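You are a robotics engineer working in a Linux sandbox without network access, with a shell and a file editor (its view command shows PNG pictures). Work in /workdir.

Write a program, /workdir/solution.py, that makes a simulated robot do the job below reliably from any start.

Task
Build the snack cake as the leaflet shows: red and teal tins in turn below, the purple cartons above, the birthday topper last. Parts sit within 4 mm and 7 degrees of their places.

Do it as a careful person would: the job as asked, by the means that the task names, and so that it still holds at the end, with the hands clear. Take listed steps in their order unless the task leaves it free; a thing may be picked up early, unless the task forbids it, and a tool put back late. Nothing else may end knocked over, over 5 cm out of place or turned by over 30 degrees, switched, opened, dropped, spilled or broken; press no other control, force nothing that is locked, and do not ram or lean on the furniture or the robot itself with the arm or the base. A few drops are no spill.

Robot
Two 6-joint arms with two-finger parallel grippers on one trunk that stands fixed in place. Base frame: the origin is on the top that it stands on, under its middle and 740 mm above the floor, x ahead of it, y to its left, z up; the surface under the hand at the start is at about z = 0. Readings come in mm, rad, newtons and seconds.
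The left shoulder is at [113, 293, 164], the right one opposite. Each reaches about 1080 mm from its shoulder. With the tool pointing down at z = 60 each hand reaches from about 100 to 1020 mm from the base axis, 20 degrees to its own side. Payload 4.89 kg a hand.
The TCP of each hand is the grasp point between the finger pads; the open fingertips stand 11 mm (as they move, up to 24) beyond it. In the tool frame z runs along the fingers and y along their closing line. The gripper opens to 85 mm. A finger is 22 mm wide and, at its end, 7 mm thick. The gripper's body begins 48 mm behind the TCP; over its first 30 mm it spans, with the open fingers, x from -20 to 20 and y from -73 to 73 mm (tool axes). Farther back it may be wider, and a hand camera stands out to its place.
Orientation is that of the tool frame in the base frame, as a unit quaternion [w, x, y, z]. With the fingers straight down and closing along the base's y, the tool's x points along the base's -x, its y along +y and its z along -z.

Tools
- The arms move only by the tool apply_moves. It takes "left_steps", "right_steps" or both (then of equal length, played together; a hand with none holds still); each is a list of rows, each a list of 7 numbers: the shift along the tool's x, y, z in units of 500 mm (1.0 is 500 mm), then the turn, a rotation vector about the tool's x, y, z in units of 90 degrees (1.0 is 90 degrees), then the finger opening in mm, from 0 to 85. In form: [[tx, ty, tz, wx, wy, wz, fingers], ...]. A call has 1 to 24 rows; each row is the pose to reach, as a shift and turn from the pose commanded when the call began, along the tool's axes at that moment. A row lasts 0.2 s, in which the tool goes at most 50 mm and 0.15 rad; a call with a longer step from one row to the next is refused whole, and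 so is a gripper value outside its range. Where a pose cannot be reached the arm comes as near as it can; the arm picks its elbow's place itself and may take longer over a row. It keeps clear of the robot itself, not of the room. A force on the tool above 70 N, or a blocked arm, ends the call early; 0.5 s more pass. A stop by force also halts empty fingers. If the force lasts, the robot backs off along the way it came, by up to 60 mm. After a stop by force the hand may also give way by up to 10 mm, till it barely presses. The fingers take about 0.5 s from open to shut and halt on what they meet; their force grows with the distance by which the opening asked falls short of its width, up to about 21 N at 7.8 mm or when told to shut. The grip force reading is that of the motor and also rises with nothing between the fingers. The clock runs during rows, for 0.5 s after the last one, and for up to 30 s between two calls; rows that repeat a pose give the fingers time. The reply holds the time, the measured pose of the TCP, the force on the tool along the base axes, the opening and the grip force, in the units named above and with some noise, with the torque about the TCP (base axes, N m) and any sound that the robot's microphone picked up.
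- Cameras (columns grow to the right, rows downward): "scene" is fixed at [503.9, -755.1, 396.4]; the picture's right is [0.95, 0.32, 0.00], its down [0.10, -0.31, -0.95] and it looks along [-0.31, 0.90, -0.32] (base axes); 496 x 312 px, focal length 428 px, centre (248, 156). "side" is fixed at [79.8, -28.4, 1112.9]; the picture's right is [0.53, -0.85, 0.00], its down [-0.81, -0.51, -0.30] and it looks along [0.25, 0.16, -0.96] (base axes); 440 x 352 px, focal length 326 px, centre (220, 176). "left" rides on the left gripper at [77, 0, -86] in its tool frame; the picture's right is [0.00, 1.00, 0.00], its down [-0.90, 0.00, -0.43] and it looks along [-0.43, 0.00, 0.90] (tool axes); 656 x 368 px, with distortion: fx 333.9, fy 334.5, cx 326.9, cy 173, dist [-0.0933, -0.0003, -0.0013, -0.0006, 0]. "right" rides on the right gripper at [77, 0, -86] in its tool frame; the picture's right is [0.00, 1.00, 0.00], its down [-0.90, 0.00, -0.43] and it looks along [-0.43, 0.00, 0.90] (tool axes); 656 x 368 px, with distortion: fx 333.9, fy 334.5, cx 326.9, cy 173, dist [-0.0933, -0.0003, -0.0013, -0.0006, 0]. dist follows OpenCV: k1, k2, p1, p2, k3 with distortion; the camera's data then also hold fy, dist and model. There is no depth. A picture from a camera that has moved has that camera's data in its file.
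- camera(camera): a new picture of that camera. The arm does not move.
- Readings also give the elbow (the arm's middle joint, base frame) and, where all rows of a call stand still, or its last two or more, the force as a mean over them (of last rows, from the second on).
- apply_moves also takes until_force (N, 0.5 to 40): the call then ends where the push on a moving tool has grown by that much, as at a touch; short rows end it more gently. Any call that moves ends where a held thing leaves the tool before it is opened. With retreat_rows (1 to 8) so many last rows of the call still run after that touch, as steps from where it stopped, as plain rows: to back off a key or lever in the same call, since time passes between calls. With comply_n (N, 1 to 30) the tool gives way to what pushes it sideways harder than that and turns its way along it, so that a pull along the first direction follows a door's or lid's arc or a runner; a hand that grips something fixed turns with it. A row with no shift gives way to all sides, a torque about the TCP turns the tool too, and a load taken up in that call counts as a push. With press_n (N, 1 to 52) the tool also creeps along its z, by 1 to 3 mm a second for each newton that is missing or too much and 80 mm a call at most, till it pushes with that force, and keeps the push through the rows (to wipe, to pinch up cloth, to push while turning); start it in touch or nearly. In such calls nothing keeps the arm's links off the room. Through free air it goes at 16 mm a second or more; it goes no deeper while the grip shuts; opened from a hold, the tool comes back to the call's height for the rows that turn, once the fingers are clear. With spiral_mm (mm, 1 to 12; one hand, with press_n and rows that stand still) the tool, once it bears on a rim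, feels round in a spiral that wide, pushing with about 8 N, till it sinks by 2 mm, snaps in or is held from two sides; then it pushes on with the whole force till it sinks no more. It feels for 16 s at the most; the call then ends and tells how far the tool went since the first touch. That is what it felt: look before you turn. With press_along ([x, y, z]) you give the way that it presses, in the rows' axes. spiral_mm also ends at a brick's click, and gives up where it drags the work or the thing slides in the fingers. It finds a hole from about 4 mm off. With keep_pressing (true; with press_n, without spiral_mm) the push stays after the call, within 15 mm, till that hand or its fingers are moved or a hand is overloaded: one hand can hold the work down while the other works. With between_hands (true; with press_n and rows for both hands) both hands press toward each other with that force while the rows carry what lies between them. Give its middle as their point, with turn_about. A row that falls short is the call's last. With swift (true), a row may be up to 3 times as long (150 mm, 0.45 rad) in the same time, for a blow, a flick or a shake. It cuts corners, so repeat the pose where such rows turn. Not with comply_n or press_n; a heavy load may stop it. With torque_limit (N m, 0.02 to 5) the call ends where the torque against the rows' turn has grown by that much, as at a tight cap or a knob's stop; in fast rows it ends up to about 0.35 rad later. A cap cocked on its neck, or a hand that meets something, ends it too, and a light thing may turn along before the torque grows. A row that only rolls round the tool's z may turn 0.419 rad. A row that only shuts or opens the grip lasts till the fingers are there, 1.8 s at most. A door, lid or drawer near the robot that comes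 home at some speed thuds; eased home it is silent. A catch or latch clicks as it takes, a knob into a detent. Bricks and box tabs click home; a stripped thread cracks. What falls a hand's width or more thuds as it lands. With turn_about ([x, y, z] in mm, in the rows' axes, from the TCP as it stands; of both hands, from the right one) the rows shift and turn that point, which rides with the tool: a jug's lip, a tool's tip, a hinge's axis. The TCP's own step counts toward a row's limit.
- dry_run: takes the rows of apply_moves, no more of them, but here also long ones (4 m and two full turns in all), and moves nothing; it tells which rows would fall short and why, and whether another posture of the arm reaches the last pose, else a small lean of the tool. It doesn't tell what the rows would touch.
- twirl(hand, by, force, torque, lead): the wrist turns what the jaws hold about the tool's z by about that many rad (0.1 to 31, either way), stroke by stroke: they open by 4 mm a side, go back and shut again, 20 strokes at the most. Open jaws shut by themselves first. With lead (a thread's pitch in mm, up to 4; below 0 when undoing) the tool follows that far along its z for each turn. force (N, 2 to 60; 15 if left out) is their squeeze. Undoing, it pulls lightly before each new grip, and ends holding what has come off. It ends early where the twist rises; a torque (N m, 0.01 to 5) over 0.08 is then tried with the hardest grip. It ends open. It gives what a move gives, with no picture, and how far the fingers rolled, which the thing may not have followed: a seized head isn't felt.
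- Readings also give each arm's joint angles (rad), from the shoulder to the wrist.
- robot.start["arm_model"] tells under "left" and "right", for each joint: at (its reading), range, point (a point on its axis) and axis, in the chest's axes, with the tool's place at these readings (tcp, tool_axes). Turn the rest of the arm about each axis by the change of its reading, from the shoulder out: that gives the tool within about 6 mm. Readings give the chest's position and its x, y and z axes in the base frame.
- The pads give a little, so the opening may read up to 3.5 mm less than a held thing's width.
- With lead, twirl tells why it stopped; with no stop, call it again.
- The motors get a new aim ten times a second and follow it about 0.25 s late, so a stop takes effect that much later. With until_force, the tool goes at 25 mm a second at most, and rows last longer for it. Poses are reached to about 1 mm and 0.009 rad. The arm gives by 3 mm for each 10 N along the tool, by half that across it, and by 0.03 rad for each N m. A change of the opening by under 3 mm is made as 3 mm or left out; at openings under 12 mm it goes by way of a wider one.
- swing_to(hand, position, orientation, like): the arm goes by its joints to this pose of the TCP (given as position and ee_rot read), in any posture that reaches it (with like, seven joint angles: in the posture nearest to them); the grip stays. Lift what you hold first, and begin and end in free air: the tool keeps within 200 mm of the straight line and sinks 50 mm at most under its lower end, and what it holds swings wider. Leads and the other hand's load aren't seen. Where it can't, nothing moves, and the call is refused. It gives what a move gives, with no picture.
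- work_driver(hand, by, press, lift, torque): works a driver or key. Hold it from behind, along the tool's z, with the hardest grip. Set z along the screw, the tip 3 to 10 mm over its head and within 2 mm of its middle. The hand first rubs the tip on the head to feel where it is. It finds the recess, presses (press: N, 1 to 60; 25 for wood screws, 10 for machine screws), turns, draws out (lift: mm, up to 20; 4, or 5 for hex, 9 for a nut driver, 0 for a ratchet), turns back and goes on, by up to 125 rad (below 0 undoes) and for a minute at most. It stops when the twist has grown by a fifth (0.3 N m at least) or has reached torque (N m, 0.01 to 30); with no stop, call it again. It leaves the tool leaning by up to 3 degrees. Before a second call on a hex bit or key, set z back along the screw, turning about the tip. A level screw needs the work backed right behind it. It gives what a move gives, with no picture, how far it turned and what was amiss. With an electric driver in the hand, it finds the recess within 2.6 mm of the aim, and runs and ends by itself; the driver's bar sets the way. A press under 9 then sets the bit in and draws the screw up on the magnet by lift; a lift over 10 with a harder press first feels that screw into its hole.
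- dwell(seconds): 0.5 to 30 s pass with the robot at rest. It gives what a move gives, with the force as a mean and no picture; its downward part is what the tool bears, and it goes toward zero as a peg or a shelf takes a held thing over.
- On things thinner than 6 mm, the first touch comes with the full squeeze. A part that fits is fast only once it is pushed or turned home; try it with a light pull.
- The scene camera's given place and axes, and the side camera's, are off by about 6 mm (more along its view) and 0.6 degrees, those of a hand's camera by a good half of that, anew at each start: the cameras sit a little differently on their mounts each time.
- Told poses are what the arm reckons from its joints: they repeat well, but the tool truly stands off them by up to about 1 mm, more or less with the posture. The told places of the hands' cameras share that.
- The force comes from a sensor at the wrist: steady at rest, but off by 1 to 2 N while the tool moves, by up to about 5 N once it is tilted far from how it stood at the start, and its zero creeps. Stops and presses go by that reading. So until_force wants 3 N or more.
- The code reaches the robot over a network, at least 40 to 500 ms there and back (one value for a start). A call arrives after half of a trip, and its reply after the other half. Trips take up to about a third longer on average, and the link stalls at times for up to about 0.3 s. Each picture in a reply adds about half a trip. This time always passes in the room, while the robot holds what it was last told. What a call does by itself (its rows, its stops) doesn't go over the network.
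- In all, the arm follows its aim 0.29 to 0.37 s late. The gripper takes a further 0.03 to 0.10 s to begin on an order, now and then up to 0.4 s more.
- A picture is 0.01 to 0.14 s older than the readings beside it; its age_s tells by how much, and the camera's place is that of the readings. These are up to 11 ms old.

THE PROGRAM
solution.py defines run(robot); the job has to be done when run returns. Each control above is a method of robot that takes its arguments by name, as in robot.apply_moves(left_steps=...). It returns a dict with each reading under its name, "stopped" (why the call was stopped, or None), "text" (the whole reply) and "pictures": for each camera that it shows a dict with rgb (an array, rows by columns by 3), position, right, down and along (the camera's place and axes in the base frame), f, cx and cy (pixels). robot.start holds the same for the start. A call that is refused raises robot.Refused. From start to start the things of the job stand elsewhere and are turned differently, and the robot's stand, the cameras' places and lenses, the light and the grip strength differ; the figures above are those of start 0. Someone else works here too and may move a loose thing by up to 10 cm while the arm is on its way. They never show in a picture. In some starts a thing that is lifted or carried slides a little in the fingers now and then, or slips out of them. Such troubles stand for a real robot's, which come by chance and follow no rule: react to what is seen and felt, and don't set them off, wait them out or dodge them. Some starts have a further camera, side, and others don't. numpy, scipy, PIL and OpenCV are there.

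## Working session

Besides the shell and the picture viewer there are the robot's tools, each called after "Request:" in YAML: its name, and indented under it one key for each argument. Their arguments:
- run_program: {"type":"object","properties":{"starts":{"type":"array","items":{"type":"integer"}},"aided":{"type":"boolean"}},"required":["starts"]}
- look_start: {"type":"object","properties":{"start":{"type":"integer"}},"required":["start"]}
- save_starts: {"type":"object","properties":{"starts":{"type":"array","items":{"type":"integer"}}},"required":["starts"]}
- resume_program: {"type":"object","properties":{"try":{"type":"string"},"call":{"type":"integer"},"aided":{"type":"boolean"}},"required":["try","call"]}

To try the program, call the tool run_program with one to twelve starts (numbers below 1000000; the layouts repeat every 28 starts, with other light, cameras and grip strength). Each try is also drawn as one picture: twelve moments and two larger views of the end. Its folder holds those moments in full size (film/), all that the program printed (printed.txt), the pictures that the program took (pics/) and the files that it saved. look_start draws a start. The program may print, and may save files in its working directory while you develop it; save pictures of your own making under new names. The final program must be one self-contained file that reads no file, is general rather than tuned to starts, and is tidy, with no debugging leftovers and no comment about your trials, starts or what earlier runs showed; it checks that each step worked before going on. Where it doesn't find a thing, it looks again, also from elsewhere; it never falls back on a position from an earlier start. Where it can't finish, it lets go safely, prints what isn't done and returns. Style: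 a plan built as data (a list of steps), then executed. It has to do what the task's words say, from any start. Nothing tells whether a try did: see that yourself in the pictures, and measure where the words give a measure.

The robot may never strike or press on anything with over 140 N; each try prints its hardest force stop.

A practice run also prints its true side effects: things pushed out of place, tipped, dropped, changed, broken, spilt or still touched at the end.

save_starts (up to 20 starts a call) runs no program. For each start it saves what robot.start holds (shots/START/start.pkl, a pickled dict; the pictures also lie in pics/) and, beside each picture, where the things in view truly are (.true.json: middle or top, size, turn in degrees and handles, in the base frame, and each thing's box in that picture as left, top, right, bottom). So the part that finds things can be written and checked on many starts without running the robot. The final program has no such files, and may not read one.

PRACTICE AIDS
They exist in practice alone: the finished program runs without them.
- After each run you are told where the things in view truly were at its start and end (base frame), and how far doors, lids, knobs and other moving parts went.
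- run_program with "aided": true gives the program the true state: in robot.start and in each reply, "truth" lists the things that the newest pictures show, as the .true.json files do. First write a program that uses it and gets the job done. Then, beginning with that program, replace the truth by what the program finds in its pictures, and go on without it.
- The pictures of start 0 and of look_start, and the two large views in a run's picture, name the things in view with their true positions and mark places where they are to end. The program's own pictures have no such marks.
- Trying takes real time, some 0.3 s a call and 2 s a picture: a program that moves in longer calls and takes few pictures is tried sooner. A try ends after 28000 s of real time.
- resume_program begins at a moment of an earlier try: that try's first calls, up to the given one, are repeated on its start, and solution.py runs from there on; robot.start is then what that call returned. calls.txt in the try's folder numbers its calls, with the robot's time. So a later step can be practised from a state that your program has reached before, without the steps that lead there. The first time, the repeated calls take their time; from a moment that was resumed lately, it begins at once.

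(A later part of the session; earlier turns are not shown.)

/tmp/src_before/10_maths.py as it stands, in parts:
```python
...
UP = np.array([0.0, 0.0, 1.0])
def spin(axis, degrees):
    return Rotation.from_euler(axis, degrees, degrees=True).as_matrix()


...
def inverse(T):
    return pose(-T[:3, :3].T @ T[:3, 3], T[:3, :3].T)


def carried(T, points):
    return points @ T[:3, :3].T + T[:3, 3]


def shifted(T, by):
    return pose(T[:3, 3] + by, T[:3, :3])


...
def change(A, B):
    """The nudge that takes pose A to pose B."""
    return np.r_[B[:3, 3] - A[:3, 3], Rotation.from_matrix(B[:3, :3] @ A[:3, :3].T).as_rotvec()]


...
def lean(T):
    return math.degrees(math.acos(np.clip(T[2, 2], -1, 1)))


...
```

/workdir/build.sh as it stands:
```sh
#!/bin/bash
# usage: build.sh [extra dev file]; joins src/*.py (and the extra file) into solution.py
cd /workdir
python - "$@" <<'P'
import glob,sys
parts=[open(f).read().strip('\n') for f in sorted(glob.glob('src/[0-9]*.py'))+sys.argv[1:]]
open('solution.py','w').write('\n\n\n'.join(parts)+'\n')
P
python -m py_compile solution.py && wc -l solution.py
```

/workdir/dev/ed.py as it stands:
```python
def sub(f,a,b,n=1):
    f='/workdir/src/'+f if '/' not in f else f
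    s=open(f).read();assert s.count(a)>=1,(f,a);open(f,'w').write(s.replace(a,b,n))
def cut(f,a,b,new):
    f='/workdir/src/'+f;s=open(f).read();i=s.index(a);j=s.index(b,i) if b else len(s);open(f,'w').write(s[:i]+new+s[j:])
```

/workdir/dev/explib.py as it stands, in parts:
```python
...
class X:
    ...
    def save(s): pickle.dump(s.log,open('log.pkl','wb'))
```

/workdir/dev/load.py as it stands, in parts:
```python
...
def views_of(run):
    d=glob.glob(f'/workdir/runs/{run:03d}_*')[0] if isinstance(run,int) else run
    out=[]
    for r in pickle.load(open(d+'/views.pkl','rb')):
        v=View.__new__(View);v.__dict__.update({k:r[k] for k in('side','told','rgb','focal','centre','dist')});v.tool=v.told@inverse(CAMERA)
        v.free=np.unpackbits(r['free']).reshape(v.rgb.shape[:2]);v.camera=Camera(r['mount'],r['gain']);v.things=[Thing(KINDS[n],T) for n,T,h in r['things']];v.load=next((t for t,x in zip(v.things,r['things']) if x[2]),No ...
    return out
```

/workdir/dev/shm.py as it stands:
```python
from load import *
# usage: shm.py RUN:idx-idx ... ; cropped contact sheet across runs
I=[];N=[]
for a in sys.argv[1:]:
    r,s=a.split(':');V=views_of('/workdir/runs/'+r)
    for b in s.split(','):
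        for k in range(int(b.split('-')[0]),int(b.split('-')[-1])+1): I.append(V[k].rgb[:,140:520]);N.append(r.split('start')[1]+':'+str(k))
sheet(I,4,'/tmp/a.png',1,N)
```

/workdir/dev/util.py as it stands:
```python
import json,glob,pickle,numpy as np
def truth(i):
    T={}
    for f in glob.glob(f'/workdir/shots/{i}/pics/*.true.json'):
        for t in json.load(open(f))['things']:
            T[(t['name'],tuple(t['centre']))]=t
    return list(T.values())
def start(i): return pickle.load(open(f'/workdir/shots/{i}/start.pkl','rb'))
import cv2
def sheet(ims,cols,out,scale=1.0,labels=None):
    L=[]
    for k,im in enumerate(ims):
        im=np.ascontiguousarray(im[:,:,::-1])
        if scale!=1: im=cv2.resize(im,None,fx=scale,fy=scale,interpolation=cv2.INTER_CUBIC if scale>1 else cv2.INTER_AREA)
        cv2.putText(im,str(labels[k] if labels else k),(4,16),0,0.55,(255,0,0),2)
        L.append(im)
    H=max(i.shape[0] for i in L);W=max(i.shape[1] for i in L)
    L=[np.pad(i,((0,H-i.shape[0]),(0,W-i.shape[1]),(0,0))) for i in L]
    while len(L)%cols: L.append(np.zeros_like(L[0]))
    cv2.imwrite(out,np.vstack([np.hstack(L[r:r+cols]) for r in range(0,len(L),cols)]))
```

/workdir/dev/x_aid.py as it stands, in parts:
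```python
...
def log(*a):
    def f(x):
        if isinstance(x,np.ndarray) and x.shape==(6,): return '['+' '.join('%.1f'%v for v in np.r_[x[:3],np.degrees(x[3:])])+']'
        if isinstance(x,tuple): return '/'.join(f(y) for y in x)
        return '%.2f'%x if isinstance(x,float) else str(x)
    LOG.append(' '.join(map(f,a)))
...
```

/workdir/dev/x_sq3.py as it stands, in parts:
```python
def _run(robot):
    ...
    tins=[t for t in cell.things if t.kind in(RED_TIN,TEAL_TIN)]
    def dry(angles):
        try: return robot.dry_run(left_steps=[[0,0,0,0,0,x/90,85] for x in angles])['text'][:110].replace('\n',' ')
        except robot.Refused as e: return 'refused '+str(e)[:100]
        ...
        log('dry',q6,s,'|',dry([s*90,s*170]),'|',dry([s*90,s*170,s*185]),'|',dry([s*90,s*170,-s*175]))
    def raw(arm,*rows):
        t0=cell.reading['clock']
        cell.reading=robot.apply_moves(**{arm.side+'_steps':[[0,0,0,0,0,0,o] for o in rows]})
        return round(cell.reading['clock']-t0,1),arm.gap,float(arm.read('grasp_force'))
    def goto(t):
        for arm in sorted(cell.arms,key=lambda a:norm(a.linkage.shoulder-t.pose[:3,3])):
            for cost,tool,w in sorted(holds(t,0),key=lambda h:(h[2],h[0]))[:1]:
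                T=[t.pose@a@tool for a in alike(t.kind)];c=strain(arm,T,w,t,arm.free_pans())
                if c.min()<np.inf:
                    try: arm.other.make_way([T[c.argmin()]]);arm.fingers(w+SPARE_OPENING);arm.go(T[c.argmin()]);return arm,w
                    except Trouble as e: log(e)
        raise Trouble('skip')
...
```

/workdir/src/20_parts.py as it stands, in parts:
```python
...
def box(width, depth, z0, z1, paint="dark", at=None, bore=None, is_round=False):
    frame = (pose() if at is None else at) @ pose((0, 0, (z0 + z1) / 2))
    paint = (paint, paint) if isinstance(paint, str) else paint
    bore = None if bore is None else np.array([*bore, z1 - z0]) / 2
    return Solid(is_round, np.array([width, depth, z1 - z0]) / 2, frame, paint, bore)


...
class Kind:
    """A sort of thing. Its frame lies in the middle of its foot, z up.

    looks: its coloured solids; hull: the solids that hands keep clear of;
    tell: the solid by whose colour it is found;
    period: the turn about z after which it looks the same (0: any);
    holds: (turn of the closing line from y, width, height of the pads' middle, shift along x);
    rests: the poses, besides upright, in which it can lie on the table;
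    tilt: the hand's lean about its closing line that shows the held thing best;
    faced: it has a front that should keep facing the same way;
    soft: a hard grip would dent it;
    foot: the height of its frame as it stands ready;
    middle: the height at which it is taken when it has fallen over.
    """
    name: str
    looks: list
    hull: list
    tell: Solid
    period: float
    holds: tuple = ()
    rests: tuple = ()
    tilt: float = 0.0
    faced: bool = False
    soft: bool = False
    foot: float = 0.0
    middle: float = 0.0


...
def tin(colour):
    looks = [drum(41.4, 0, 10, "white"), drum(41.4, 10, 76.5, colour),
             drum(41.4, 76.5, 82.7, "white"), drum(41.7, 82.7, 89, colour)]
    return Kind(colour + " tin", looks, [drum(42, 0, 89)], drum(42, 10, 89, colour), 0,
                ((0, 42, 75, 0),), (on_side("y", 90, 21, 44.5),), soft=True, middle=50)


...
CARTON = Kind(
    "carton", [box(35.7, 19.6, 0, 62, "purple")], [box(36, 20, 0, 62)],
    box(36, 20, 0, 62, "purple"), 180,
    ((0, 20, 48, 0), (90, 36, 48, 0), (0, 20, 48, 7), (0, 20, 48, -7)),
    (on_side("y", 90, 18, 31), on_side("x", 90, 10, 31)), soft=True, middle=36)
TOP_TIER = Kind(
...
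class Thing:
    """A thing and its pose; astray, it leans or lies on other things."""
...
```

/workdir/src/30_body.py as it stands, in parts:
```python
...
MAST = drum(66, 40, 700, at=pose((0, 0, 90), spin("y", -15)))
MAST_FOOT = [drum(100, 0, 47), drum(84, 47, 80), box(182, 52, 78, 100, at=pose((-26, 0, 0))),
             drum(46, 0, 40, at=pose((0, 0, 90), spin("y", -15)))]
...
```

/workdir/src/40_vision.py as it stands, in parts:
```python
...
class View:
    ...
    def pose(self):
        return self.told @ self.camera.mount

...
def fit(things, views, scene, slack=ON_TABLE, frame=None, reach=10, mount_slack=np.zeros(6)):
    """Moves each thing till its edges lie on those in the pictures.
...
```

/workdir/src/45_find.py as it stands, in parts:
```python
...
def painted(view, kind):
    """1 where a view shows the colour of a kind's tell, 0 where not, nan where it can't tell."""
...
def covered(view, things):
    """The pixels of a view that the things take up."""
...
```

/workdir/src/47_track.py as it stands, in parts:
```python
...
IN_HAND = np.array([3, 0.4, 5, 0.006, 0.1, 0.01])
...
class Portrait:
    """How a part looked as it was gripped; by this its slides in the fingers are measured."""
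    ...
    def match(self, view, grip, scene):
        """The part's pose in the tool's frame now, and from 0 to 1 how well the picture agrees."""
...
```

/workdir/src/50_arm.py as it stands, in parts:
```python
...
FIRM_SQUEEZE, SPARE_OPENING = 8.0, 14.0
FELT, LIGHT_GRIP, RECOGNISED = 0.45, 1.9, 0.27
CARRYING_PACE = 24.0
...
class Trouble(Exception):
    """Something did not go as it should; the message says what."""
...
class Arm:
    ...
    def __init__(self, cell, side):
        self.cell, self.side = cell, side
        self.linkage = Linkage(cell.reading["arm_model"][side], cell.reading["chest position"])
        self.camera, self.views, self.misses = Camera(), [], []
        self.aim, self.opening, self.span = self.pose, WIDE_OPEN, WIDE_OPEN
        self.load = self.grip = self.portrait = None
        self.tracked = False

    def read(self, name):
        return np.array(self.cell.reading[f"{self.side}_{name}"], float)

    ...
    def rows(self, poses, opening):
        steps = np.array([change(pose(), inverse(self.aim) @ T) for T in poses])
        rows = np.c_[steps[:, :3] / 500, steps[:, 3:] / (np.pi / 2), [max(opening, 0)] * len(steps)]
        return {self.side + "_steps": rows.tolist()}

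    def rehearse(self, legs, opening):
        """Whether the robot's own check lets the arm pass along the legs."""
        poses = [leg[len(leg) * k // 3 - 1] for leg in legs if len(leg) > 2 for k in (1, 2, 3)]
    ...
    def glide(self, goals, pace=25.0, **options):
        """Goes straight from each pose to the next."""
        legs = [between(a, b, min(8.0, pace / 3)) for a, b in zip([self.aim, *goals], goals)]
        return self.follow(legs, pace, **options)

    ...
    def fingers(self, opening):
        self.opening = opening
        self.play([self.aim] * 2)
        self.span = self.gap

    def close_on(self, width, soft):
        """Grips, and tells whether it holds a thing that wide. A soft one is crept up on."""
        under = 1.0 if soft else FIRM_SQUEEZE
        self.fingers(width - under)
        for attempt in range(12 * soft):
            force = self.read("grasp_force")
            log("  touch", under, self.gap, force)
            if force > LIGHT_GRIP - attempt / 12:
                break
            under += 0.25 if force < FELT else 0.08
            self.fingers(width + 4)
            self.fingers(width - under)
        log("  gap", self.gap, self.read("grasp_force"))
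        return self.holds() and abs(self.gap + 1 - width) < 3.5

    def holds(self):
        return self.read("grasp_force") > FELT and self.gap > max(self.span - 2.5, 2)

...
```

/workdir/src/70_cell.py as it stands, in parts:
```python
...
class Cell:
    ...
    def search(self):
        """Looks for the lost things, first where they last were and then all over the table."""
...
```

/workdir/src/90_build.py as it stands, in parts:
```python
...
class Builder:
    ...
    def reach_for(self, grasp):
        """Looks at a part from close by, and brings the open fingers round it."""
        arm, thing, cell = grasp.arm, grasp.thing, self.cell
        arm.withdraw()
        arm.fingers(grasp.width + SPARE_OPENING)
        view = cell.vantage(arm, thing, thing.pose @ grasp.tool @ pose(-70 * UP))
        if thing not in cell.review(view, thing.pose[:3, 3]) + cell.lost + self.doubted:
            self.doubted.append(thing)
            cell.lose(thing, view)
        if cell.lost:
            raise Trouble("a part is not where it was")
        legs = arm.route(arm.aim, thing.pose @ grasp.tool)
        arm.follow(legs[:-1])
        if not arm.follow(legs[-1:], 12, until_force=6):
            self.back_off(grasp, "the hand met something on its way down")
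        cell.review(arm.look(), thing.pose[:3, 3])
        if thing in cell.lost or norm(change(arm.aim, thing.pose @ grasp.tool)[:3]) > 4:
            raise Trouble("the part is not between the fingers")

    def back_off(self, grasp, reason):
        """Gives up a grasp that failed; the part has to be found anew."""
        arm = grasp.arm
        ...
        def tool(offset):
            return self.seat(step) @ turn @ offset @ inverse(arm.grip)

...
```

```bash
cd /workdir/dev; grep -n -B1 -A7 "^== teal tin True left" ../runs/046_start16/log.txt | head -12 | cut -c1-120; cat > r.py <<'E'
from load import *
import re
out=[]
for d in sorted(glob.glob('/workdir/runs/046_*')):
    V=views_of(d);txt=open(d+'/log.txt').read()
    for blk in txt.split('\n== ')[1:]:
        if not blk.startswith(('red tin','teal tin','carton')): continue
        m=re.search(r'touch (\S+) (\S+) (\S+)',blk)
        if not m: continue
        k=int(re.findall(r'#(\d+)',blk[:m.start()])[-1]);v=V[k];w=V[k+1]
        t=min((t for t in w.things if t.kind.soft),key=lambda t:norm(t.pose[:3,3]-v.tool[:3,3]))
        c=carried(inverse(v.tool),carried(t.pose,60*UP))
        out.append((d[-7:],k,t.kind.name,c[1].round(2),c[0].round(1),float(m[2]),float(m[3]),round(180-lean(v.tool))))
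out.sort(key=lambda o:-abs(o[3]))
for o in out[:12]: print(*o)
print([o for o in out if o[5]>42.5]);print(np.percentile([abs(o[3]) for o in out],[50,90]))
V=views_of('/workdir/runs/046_start16');k=[o for o in out if o[5]>42.5][0][1]
sheet([cv2.resize(V[i].rgb[100:368,190:470],None,fx=2,fy=2) for i in (k-1,k,k+1,k+2)],4,'/tmp/a.png',.9,range(k-1,k+3))
E
python r.py; ls ../runs/046_start16/pics | head -3; sed -n 76,86p ../runs/046_start16/calls.txt
```

```text
51-  placed red tin 0.78/218 [-0.6 -0.3 0.1 -0.0 0.1 0.0]
52:== teal tin True left 2.79 0.00 155.00 #30
53-  see teal tin 0.65/237 [2.8 -3.3 -0.2 0.0 0.0 0.0]
54-  see red tin 0.90/179 [4.5 -2.1 -0.0 0.0 0.0 -0.0]
55-  see carton 0.94/86 [2.4 -3.4 -0.2 0.0 0.0 0.5] #31
56-  see teal tin 0.70/395 [0.0 0.2 0.4 0.0 0.0 -0.0]
57-  see red tin 0.95/97 [0.4 -0.1 -0.0 0.0 0.0 0.0]
58-  see carton 1.00/11 [0.6 -0.8 0.0 0.0 0.0 0.8]
59-  touch 1.00 43.00 0.1
--
73-find teal tin 1.10 [129.26 100.12   0.04] 0.00
74:== teal tin True left 2.86 0.00 207.40 #33
start16 31 carton -8.64 -89.8 43.0 0.1 0
start16 43 carton 5.69 88.8 41.3 0.8 0
start27 25 teal tin -1.78 0.0 41.2 2.0 0
start24 45 red tin -1.66 -0.4 41.3 1.8 0
start13 95 carton -1.63 -13.4 19.9 0.6 30
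start12 27 teal tin -1.59 0.1 41.5 0.9 0
_start9 79 carton 1.42 -0.0 35.7 0.7 0
start24 52 red tin -1.33 6.1 41.7 1.2 23
start15 87 carton -1.27 0.4 35.2 1.5 0
_start2 75 carton -1.26 0.4 35.6 1.2 0
start27 32 red tin -1.22 0.7 41.6 0.6 0
start22 76 carton 1.17 0.9 35.6 1.1 0
[('start16', 31, 'carton', np.float64(-8.64), np.float64(-89.8), 43.0, 0.1, 0)]
[0.55 1.16]
000_left.json
000_left.png
000_right.json
76 155.9 s dry_run
77 157.0 s apply_moves
78 160.3 s apply_moves
79 160.4 s camera
80 162.0 s apply_moves
81 165.5 s apply_moves
82 165.6 s camera
83 167.4 s apply_moves
84 168.7 s apply_moves
85 170.0 s apply_moves
86 171.2 s apply_moves
```

View /tmp/a.png

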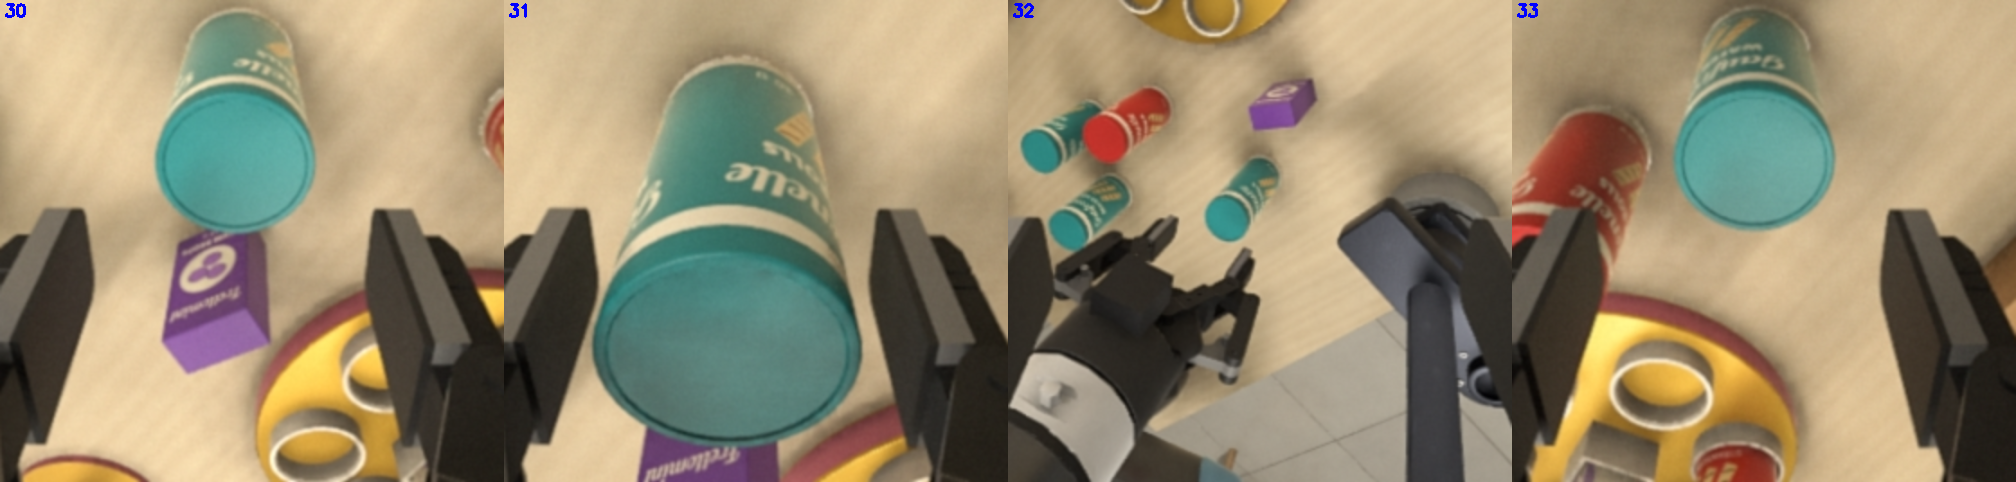

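```bash
cd /workdir; python - <<'E'
s=open('dev/x_sq3.py').read()
a=s.index("    def dry(");b=s.index("    def raw(")
s=s[:a]+s[b:]
s=s.replace("def raw(arm,*rows):","def raw(arm,*rows,y=0):").replace("[[0,0,0,0,0,0,o] for o in rows]","[[0,(y/500 if k else 0),0,0,0,0,o] for k,o in enumerate(rows)]")
a=s.index("    n=0;rng")
s=s[:a]+'''    n=0;rng=np.random.default_rng(int(cell.reading['left_position'][0]));D=[]
    for t in tins:
        if n>=360: break
        try: arm,w=goto(t)
        except Trouble as e: log(e);continue
        low=0;at=0
        for k in range(90):
            n+=1;y=rng.uniform(.8,3)*(-np.sign(at) or 1);at+=y
            raw(arm,56,56,y=y);r=raw(arm,41,41);D.append((tins.index(t),y,*r))
            low=low+1 if r[2]<.35 else 0
            if r[1]>42.4 or low>5: log('event',tins.index(t),k,np.round(D[-7:],1)[:,1:].tolist())
            if low>5: break
        raw(arm,56);arm.opening=56;arm.aim=arm.pose;arm.span=56
        try: arm.glide([shifted(arm.aim,70*UP)])
        except Trouble as e: log(e)
    np.save('sq.npy',np.array(D,float))
'''
open('dev/x_sq4.py','w').write(s)
E
./build.sh dev/x_aid.py dev/x_sq4.py
```

```text
2118 solution.py
```

Request:
run_program:
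  starts: [16,1,3]
  aided: true

```text
start 16: the program ran to its end; ended at 761 s after 576 calls; force stops 0; side effects: none; picture: runs/049_start16/film.png
truly, at the start (base frame, mm): round cake board middle [328.0, -21.0, 19.0], turned -88.0 degrees; square pillar middle [404.0, 286.0, 52.0], turned 76.0 degrees; red wafer roll tin middle [249.0, 139.0, 45.0], turned -155.0 degrees; teal wafer roll tin middle [216.0, 252.0, 45.0], turned 114.0 degrees; red wafer roll tin middle [318.0, 413.0, 45.0], turned 145.0 degrees; teal wafer roll tin middle [132.0, 100.0, 45.0], turned -131.0 degrees; red wafer roll tin middle [515.0, 394.0, 45.0], turned 172.0 degrees; teal wafer roll tin middle [284.0, 207.0, 45.0], turned -10.0 degrees; middle tier middle [437.0, -234.0, 42.0], turned -2.0 degrees; plum drop carton middle [159.0, -285.0, 31.0], turned 32.0 degrees; plum drop carton middle [306.0, -247.0, 31.0], turned 80.0 degrees; plum drop carton middle [363.0, -363.0, 31.0], turned 35.0 degrees; plum drop carton middle [169.0, 19.0, 31.0], turned -122.0 degrees; top tier middle [195.0, -199.0, 22.0], turned 82.0 degrees; birthday topper middle [456.0, 189.0, 57.0], turned -93.0 degrees; leaflet middle [632.0, 23.0, 133.0], turned -90.0 degrees
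truly, at the end (base frame, mm): round cake board middle [328.0, -21.0, 19.0], turned -88.0 degrees; square pillar middle [404.0, 286.0, 52.0], turned 76.0 degrees; red wafer roll tin middle [248.0, 138.0, 45.0], turned -152.0 degrees; teal wafer roll tin middle [216.0, 252.0, 45.0], turned 105.0 degrees; red wafer roll tin middle [317.0, 411.0, 45.0], turned 142.0 degrees; teal wafer roll tin middle [132.0, 100.0, 45.0], turned -137.0 degrees; red wafer roll tin middle [515.0, 392.0, 45.0], turned 178.0 degrees; teal wafer roll tin middle [284.0, 208.0, 45.0], turned -16.0 degrees; middle tier middle [437.0, -234.0, 42.0], turned -2.0 degrees; plum drop carton middle [159.0, -285.0, 31.0], turned 32.0 degrees; plum drop carton middle [306.0, -247.0, 31.0], turned 80.0 degrees; plum drop carton middle [363.0, -363.0, 31.0], turned 35.0 degrees; plum drop carton middle [169.0, 19.0, 31.0], turned -122.0 degrees; top tier middle [195.0, -199.0, 22.0], turned 82.0 degrees; birthday topper middle [456.0, 189.0, 57.0], turned -93.0 degrees; topper holder middle [457.0, 189.0, 15.0], turned 87.0 degrees

start 1: the program ran to its end; ended at 709 s after 515 calls; force stops 0; side effects: none; picture: runs/049_start1/film.png
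truly, at the start (base frame, mm): round cake board middle [372.0, 93.0, 19.0], turned -147.0 degrees; square pillar middle [491.0, 276.0, 52.0], turned 25.0 degrees; red wafer roll tin middle [290.0, 319.0, 45.0], turned -23.0 degrees; teal wafer roll tin middle [327.0, 418.0, 45.0], turned -9.0 degrees; red wafer roll tin middle [207.0, 468.0, 45.0], turned 151.0 degrees; teal wafer roll tin middle [362.0, 527.0, 45.0], turned -22.0 degrees; red wafer roll tin middle [185.0, 162.0, 45.0], turned -161.0 degrees; teal wafer roll tin middle [384.0, 305.0, 45.0], turned 100.0 degrees; middle tier middle [396.0, -189.0, 42.0], turned -3.0 degrees; plum drop carton middle [129.0, 36.0, 31.0], turned 159.0 degrees; plum drop carton middle [100.0, -271.0, 31.0], turned 143.0 degrees; plum drop carton middle [105.0, -173.0, 31.0], turned 148.0 degrees; plum drop carton middle [250.0, -160.0, 31.0], turned -75.0 degrees; top tier middle [407.0, -347.0, 22.0], turned 96.0 degrees; birthday topper middle [428.0, 422.0, 57.0], turned -113.0 degrees; leaflet middle [624.0, 100.0, 133.0], turned -90.0 degrees
truly, at the end (base frame, mm): round cake board middle [372.0, 93.0, 19.0], turned -147.0 degrees; square pillar middle [491.0, 276.0, 52.0], turned 25.0 degrees; red wafer roll tin middle [291.0, 320.0, 45.0], turned -20.0 degrees; teal wafer roll tin middle [326.0, 420.0, 45.0], turned -9.0 degrees; red wafer roll tin middle [207.0, 468.0, 45.0], turned 151.0 degrees; teal wafer roll tin middle [363.0, 527.0, 45.0], turned -25.0 degrees; red wafer roll tin middle [185.0, 161.0, 45.0], turned -158.0 degrees; teal wafer roll tin middle [384.0, 305.0, 45.0], turned 91.0 degrees; middle tier middle [396.0, -189.0, 42.0], turned -3.0 degrees; plum drop carton middle [129.0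, 36.0, 31.0], turned 159.0 degrees; plum drop carton middle [100.0, -271.0, 31.0], turned 143.0 degrees; plum drop carton middle [105.0, -173.0, 31.0], turned 148.0 degrees; plum drop carton middle [250.0, -160.0, 31.0], turned -75.0 degrees; top tier middle [407.0, -347.0, 22.0], turned 96.0 degrees; birthday topper middle [428.0, 422.0, 57.0], turned -113.0 degrees; topper holder middle [428.0, 422.0, 15.0], turned 67.0 degrees

start 3: the program ran to its end; ended at 267 s after 190 calls; force stops 0; side effects: none; picture: runs/049_start3/film.png
truly, at the start (base frame, mm): round cake board middle [304.0, 120.0, 19.0], turned -90.0 degrees; square pillar middle [423.0, 310.0, 52.0], turned 118.0 degrees; red wafer roll tin middle [448.0, 162.0, 45.0], turned 97.0 degrees; teal wafer roll tin middle [273.0, 294.0, 45.0], turned 173.0 degrees; red wafer roll tin middle [498.0, 345.0, 45.0], turned -113.0 degrees; teal wafer roll tin middle [294.0, 462.0, 45.0], turned 49.0 degrees; red wafer roll tin middle [192.0, 336.0, 45.0], turned 170.0 degrees; teal wafer roll tin middle [592.0, 343.0, 45.0], turned -34.0 degrees; middle tier middle [321.0, -130.0, 42.0], turned -88.0 degrees; plum drop carton middle [449.0, 235.0, 31.0], turned -9.0 degrees; plum drop carton middle [248.0, -15.0, 31.0], turned -164.0 degrees; plum drop carton middle [198.0, -87.0, 31.0], turned 157.0 degrees; plum drop carton middle [209.0, -239.0, 31.0], turned 161.0 degrees; top tier middle [410.0, -290.0, 22.0], turned 8.0 degrees; birthday topper middle [381.0, 386.0, 57.0], turned -107.0 degrees; leaflet middle [616.0, 32.0, 133.0], turned -93.0 degrees
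truly, at the end (base frame, mm): round cake board middle [304.0, 120.0, 19.0], turned -90.0 degrees; square pillar middle [423.0, 310.0, 52.0], turned 118.0 degrees; red wafer roll tin middle [447.0, 162.0, 45.0], turned 94.0 degrees; teal wafer roll tin middle [272.0, 294.0, 45.0], turned 179.0 degrees; red wafer roll tin middle [498.0, 344.0, 45.0], turned -110.0 degrees; teal wafer roll tin middle [294.0, 462.0, 45.0], turned 49.0 degrees; red wafer roll tin middle [192.0, 336.0, 45.0], turned 170.0 degrees; teal wafer roll tin middle [591.0, 343.0, 45.0], turned -34.0 degrees; middle tier middle [321.0, -130.0, 42.0], turned -88.0 degrees; plum drop carton middle [449.0, 235.0, 31.0], turned -9.0 degrees; plum drop carton middle [248.0, -15.0, 31.0], turned -164.0 degrees; plum drop carton middle [198.0, -87.0, 31.0], turned 157.0 degrees; plum drop carton middle [209.0, -239.0, 31.0], turned 161.0 degrees; top tier middle [410.0, -290.0, 22.0], turned 8.0 degrees; birthday topper middle [381.0, 386.0, 57.0], turned -107.0 degrees; topper holder middle [381.0, 386.0, 15.0], turned 73.0 degrees
truly, parts that move: ceiling light switch rocker turns from -7 (shut) to 7 (open) degrees: 7 at the start, 7 to 7 on the way, 7 at the end
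```

```bash
cd /workdir/runs; grep -H "^event" 049*/log.txt | sed 's/[() ]//g' | cut -c1-220; python - <<'E'
import numpy as np,glob
for f in sorted(glob.glob('049*/sq.npy')):
    d=np.load(f);print(f[:11],len(d),'F pct',np.percentile(d[:,4],[5,25,50,75,95]),'gap',dict(zip(*[x.tolist() for x in np.unique(d[:,3],return_counts=True)])),'long',d[d[:,2]>np.median(d[:,2])+.35][:,1:].round(1).tolist())
E
```

```text
049_start1/log.txt:event127[[-2.2,1.3,41.3,0.9],[1.3,1.3,41.5,0.1],[2.6,1.3,41.5,0.3],[-2.9,1.3,41.5,0.1],[2.6,1.3,41.5,0.3],[-2.1,1.3,41.5,0.3],[2.5,1.3,41.5,0.3]]
049_start1/log.txt:event332[[-1.9,1.3,41.5,0.7],[-1.8,1.7,41.5,0.1],[1.0,1.4,41.5,0.2],[-1.0,1.4,41.5,0.0],[2.2,1.4,41.5,0.1],[-2.4,1.4,41.5,0.2],[1.2,1.4,41.5,0.1]]
049_start1/log.txt:event426[[-1.8,1.3,41.5,0.7],[1.4,1.4,41.5,0.1],[-2.1,1.4,41.5,0.1],[1.4,1.4,41.5,0.2],[1.4,1.4,41.5,0.0],[-1.7,1.4,41.5,0.1],[0.9,1.4,41.5,0.0]]
049_start1/log.txt:event568[[-1.5,1.4,41.5,0.6],[1.3,1.4,41.5,0.1],[-2.4,1.4,41.5,0.1],[2.1,1.4,41.5,0.2],[-2.5,1.4,41.5,0.1],[0.8,1.3,41.5,0.2],[1.7,1.3,41.5,0.0]]
049_start16/log.txt:event037[[-2.9,1.3,41.6,0.4],[1.8,1.3,41.6,0.2],[1.9,1.3,41.6,0.3],[-1.1,1.3,41.6,0.1],[-2.3,1.3,41.6,0.1],[2.3,1.3,41.6,0.1],[-2.2,1.3,41.6,0.3]]
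049_start16/log.txt:event150[[1.5,1.3,41.6,0.5],[1.6,1.3,41.6,0.0],[-2.3,1.3,41.6,0.0],[2.6,1.3,41.6,0.1],[-2.2,1.3,41.6,0.1],[1.7,1.3,41.6,0.1],[-1.8,1.3,41.6,0.3]]
049_start16/log.txt:event265[[-1.2,1.3,41.6,0.7],[-1.1,1.3,41.6,0.1],[2.4,1.3,41.6,0.0],[-1.4,1.3,41.6,0.1],[-2.8,1.3,41.6,0.3],[2.8,1.3,41.6,0.1],[-1.8,1.3,41.6,0.1]]
049_start16/log.txt:event320[[-1.3,1.3,41.6,0.8],[-2.8,1.3,41.6,0.3],[1.4,1.3,41.6,0.2],[2.1,1.3,41.6,0.2],[-1.7,1.3,41.6,0.2],[2.4,1.3,41.6,0.3],[-1.6,1.3,41.6,0.1]]
049_start16/log.txt:event416[[1.5,1.3,41.6,0.7],[-1.1,1.2,41.6,0.2],[1.5,1.3,41.6,0.1],[-1.1,1.3,41.6,0.1],[-1.9,1.3,41.6,0.1],[2.0,1.3,41.6,0.0],[-2.7,1.2,41.6,0.1]]
049_start16/log.txt:event582[[-1.7,1.3,41.6,0.7],[-1.1,1.2,41.6,0.3],[2.8,1.3,41.6,0.3],[-2.7,1.3,41.6,0.1],[2.4,1.3,41.6,0.2],[-2.2,1.3,41.6,0.1],[0.9,1.3,41.6,0.1]]
049_start3/log.txt:event013[[1.1,1.3,41.6,0.4],[2.1,1.4,41.6,0.1],[-1.9,1.3,41.6,0.1],[1.2,1.4,41.6,0.3],[-2.5,1.4,41.6,0.1],[2.2,1.4,41.6,0.1],[-1.2,1.4,41.6,0.3]]
049_start3/log.txt:event140[[-2.5,1.4,41.6,0.4],[2.5,1.4,41.6,0.0],[-2.5,1.4,41.6,0.1],[2.9,1.4,41.6,0.0],[-1.3,1.4,41.6,0.1],[1.9,1.4,41.6,0.2],[-1.5,1.4,41.6,0.0]]
049_start3/log.txt:event219[[-2.0,1.4,41.6,0.4],[1.2,1.4,41.6,0.1],[-2.9,1.3,41.6,0.1],[2.5,1.3,41.6,0.2],[-2.3,1.4,41.6,0.0],[2.8,1.4,41.6,0.1],[-1.9,1.4,41.6,0.2]]
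049_start3/log.txt:event510[[-2.1,1.4,41.6,0.5],[0.9,1.4,41.6,0.1],[1.1,1.4,41.6,0.2],[-2.2,1.4,41.6,0.1],[1.7,1.3,41.6,0.1],[-2.7,1.3,41.6,0.3],[2.6,1.3,41.6,0.0]]
049_start1/ 247 F pct [0.   0.1  0.3  0.8  1.57] gap {41.3: 30, 41.5: 214, 42.0: 3} long [[-2.4, 1.8, 41.5, 0.6]]
049_start16 276 F pct [0.  0.1 0.4 1.  2.1] gap {41.3: 39, 41.6: 231, 42.0: 6} long [[-2.4, 1.7, 41.6, 1.2], [2.4, 1.7, 41.6, 0.0]]
049_start3/ 86 F pct [0.  0.1 0.3 0.7 1.9] gap {41.2: 13, 41.6: 73} long [[1.1, 1.8, 41.2, 1.8]]
```

```bash
cd /workdir/dev; cat > r.py <<'E'
from ed import sub,cut
cut('50_arm.py','    def close_on(self','    def holds(self)','''    def close_on(self, width, light):
        """Grips, and tells whether it holds a thing that wide.

        With light, a force, it feels its way to that. It asks for no opening that lies a whole
        millimetre under the one at which the fingers would halt, as they then drive on.
        """
        opening = width - (1 if light else FIRM_SQUEEZE)
        self.fingers(opening)
        for attempt in range(10 * bool(light)):
            force = self.read("grasp_force")
            log("  touch", width - opening, self.gap, force)
            if force > light * (1 - attempt / 14):
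                break
            opening = min(opening, self.gap - (0.8 if force < FELT else 0.3))
            self.fingers(width + 4)
            self.fingers(opening)
        log("  gap", self.gap, self.read("grasp_force"))
        return self.holds() and abs(self.gap + 1 - width) < 4.5

''')
sub('50_arm.py','FELT, LIGHT_GRIP, RECOGNISED = 0.45, 1.9, 0.27','FELT, RECOGNISED = 0.45, 0.27')
sub('20_parts.py','''    soft: a hard grip would dent it;''','''    soft: if a hard grip would dent it, the light force that carries it;''')
sub('20_parts.py','soft: bool = False','soft: float = 0.0')
sub('20_parts.py','soft=True, middle=50','soft=1.7, middle=50')
sub('20_parts.py','soft=True, middle=36','soft=1.2, middle=36')
sub('50_arm.py','''        steps = np.array([change(pose(), inverse(self.aim) @ T) for T in poses])
''','''        steps = np.array([change(pose(), inverse(self.aim) @ T) for T in poses])
        for before, turn in zip(steps[:, 3:], steps[1:, 3:]):
            other_way = turn * (1 - 2 * np.pi / max(norm(turn), 1e-6))
            if norm(other_way - before) < norm(turn - before):
                turn[:] = other_way
''')
sub('30_body.py','box(182, 52, 78, 100, at=pose((-26, 0, 0)))','box(187, 58, 78, 101, at=pose((-23.5, 0, 0)))')
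sub('90_build.py','''            raise Trouble("the part is not between the fingers")
''','''            raise Trouble("the part is not between the fingers")
        if norm(change(arm.aim, thing.pose @ grasp.tool)[:3]) > 0.5:
            arm.glide([shifted(arm.aim, arm.aim[:3, 1] * carried(inverse(arm.aim), (thing.pose @ grasp.tool)[:3, 3])[1])], 4)
''')
E
python r.py; cat > t_edge.py <<'E'
from load import *
import re
def log(*a): pass
for d in sorted(glob.glob('/workdir/runs/04[3-6]_*')):
    if not os.path.exists(d+'/views.pkl'): continue
    V=views_of(d)
    for k,v in enumerate(V):
        if not v.load or v.load.kind is not CARTON: continue
        p=V[k-1]
        if not p.load:
            g0=None
            txt=open(d+'/log.txt').read()
            # grip at the time of gripping
            t=min((t for t in p.things if t.kind is CARTON),key=lambda t:norm(t.pose[:3,3]-p.tool[:3,3]))
            m=re.search(r'#%d\n(?:  see.*\n)?  gripped \[(.*?)\] (\S+)'%(k-1),txt)
            if not m or p.side!=v.side: g0=None;continue
            g0=inverse(p.tool)@pose(np.array(m[1].split(),float),spin('z',float(m[2])))
            narrow=abs(g0[1,1])>.7
            if narrow:
                tr=Thing(CARTON,p.tool@g0);s=fit([tr],[p],[x for x in p.things if x is not t],IN_HAND,p.tool,6);b=change(g0,inverse(p.tool)@tr.pose)
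                print(d[14:],k-1,'grip',np.round(s,2),(b*(1,1,1,57,57,57))[[0,2,4]].round(1))
        if g0 is None or not narrow: continue
        tr=Thing(CARTON,v.tool@g0);sc=[x for x in v.things if x is not v.load]
        for reach in(30,6): s=fit([tr],[v],sc,IN_HAND,v.tool,reach)
        e=change(g0,inverse(v.tool)@tr.pose);o=change(g0,inverse(v.tool)@v.load.pose)
        print('     ',k,np.round(s,2),(e*(1,1,1,57,57,57))[[0,2,4]].round(1),'portrait',(o*(1,1,1,57,57,57))[[0,2,4]].round(1))
E
python t_edge.py
```

```text
044_start6 95 grip [ 0.88 60.  ] [-1.6  5.  -0.9]
      96 [ 0.88 66.  ] [-4.3  7.5 -7.8] portrait [ 0.  0. -0.]
      97 [ 0.75 60.  ] [-1.6  5.  -1.5] portrait [ 0.  0. -0.]
      98 [ 0.46 68.  ] [-0.5  9.4 -1.9] portrait [ 0.  0. -0.]
046_start13 89 grip [ 0.89 63.  ] [ 0.1 -0.2 -0.1]
      90 [ 0.78 60.  ] [-0.8  0.7 -0.1] portrait [-0. -0. -0.]
      91 [ 0.75 64.  ] [ 0.3 -0.3  0.1] portrait [-0. -0. -0.]
      92 [ 0.46 67.  ] [ 5.6 -5.3  1. ] portrait [-0. -0. -0.]
046_start13 96 grip [ 1. 59.] [ 0.3 -0.5  0.6]
      97 [ 0.9 62. ] [ 0.6 -0.8  0.3] portrait [ 0. -0.  0.]
      98 [ 0.77 62.  ] [ 0.7 -0.9  0.3] portrait [ 0. -0.  0.]
      99 [ 0.49 63.  ] [ 4.8 -4.8  0.9] portrait [ 0. -0.  0.]
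046_start26 96 grip [ 1. 64.] [ 0.2 -0.1  0.7]
      97 [ 0.89 64.  ] [-0.2  0.7 -0.5] portrait [-0.  0.  0.]
      98 [ 0.91 57.  ] [-0.1  0.7 -0.4] portrait [-0.  0.  0.]
      99 [ 0.65 62.  ] [4.3 3.1 6.6] portrait [-0.  0.  0.]
046_start9 87 grip [ 0.95 59.  ] [-0.1  0.3  0. ]
      88 [ 0.89 57.  ] [-0.7  3.2  1.5] portrait [-1.9  3.5 -2.7]
      89 [ 0.77 57.  ] [0.2 0.1 0.1] portrait [-1.9  3.5 -2.7]
      90 [ 0.85 54.  ] [ 1.1 -4.6  2.3] portrait [-1.9  3.5 -2.7]
```

```bash
cd /workdir/dev; cat > t_plain.py <<'E'
from load import *
import re
def log(*a): pass
for run,k in(('044_start6',95),('046_start13',89),('046_start13',96),('046_start26',96),('046_start9',87)):
    d='/workdir/runs/'+run;V=views_of(d);p=V[k];txt=open(d+'/log.txt').read()
    t=min((t for t in p.things if t.kind is CARTON),key=lambda t:norm(t.pose[:3,3]-p.tool[:3,3]))
    m=re.search(r'#%d\n(?:  see.*\n)?  gripped \[(.*?)\] (\S+)'%k,txt)
    th=Thing(CARTON,pose(np.array(m[1].split(),float),spin('z',float(m[2]))));g0=inverse(p.tool)@th.pose
    m0=painted(p,CARTON);own=covered(p,[th])
    for v in V[k+1:k+4]:
        sc=[x for x in v.things if x is not v.load]
        m1=painted(v,CARTON);diff=(own&(abs(m1-m0)>.5)).astype(np.uint8)
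        P=Portrait(p,th,[x for x in p.things if x is not t]);g,s=P.match(v,g0,sc)
        print(run,k,round(180-lean(p.tool)),round(s,2),(change(g0,g)*(1,1,1,57,57,57))[[0,2,4]].round(1),'area',int(np.nansum(m0*own)),'diff',diff.sum(),cv2.erode(diff,np.ones((3,3),np.uint8)).sum())
E
python t_plain.py; python shm.py 044_start6:95-98 046_start13:89-92 046_start26:96-99
```

```text
044_start6 95 45 0.86 [0. 0. 0.] area 7309 diff 144 0
044_start6 95 45 0.82 [0. 0. 0.] area 7309 diff 219 4
044_start6 95 45 0.68 [-11.5  -3.7 -15.1] area 7309 diff 1337 1023
046_start13 89 23 0.77 [0. 0. 0.] area 6410 diff 303 59
046_start13 89 23 0.79 [0. 0. 0.] area 6410 diff 229 26
046_start13 89 23 0.66 [-9.6  6.8 -3.8] area 6410 diff 640 438
046_start13 96 30 0.79 [0. 0. 0.] area 6619 diff 251 12
046_start13 96 30 0.75 [0. 0. 0.] area 6619 diff 234 4
046_start13 96 30 0.76 [-10.    0.  -11.1] area 6619 diff 843 582
046_start26 96 23 0.71 [0. 0. 0.] area 6630 diff 117 0
046_start26 96 23 0.66 [0. 0. 0.] area 6630 diff 117 0
046_start26 96 23 0.63 [-9.9  8.2 -4.5] area 6630 diff 622 415
046_start9 87 15 0.72 [0. 0. 0.] area 5709 diff 229 9
046_start9 87 15 0.67 [0. 0. 0.] area 5709 diff 141 3
046_start9 87 15 0.73 [-0.8 -1.4 -1.8] area 5709 diff 223 29
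```

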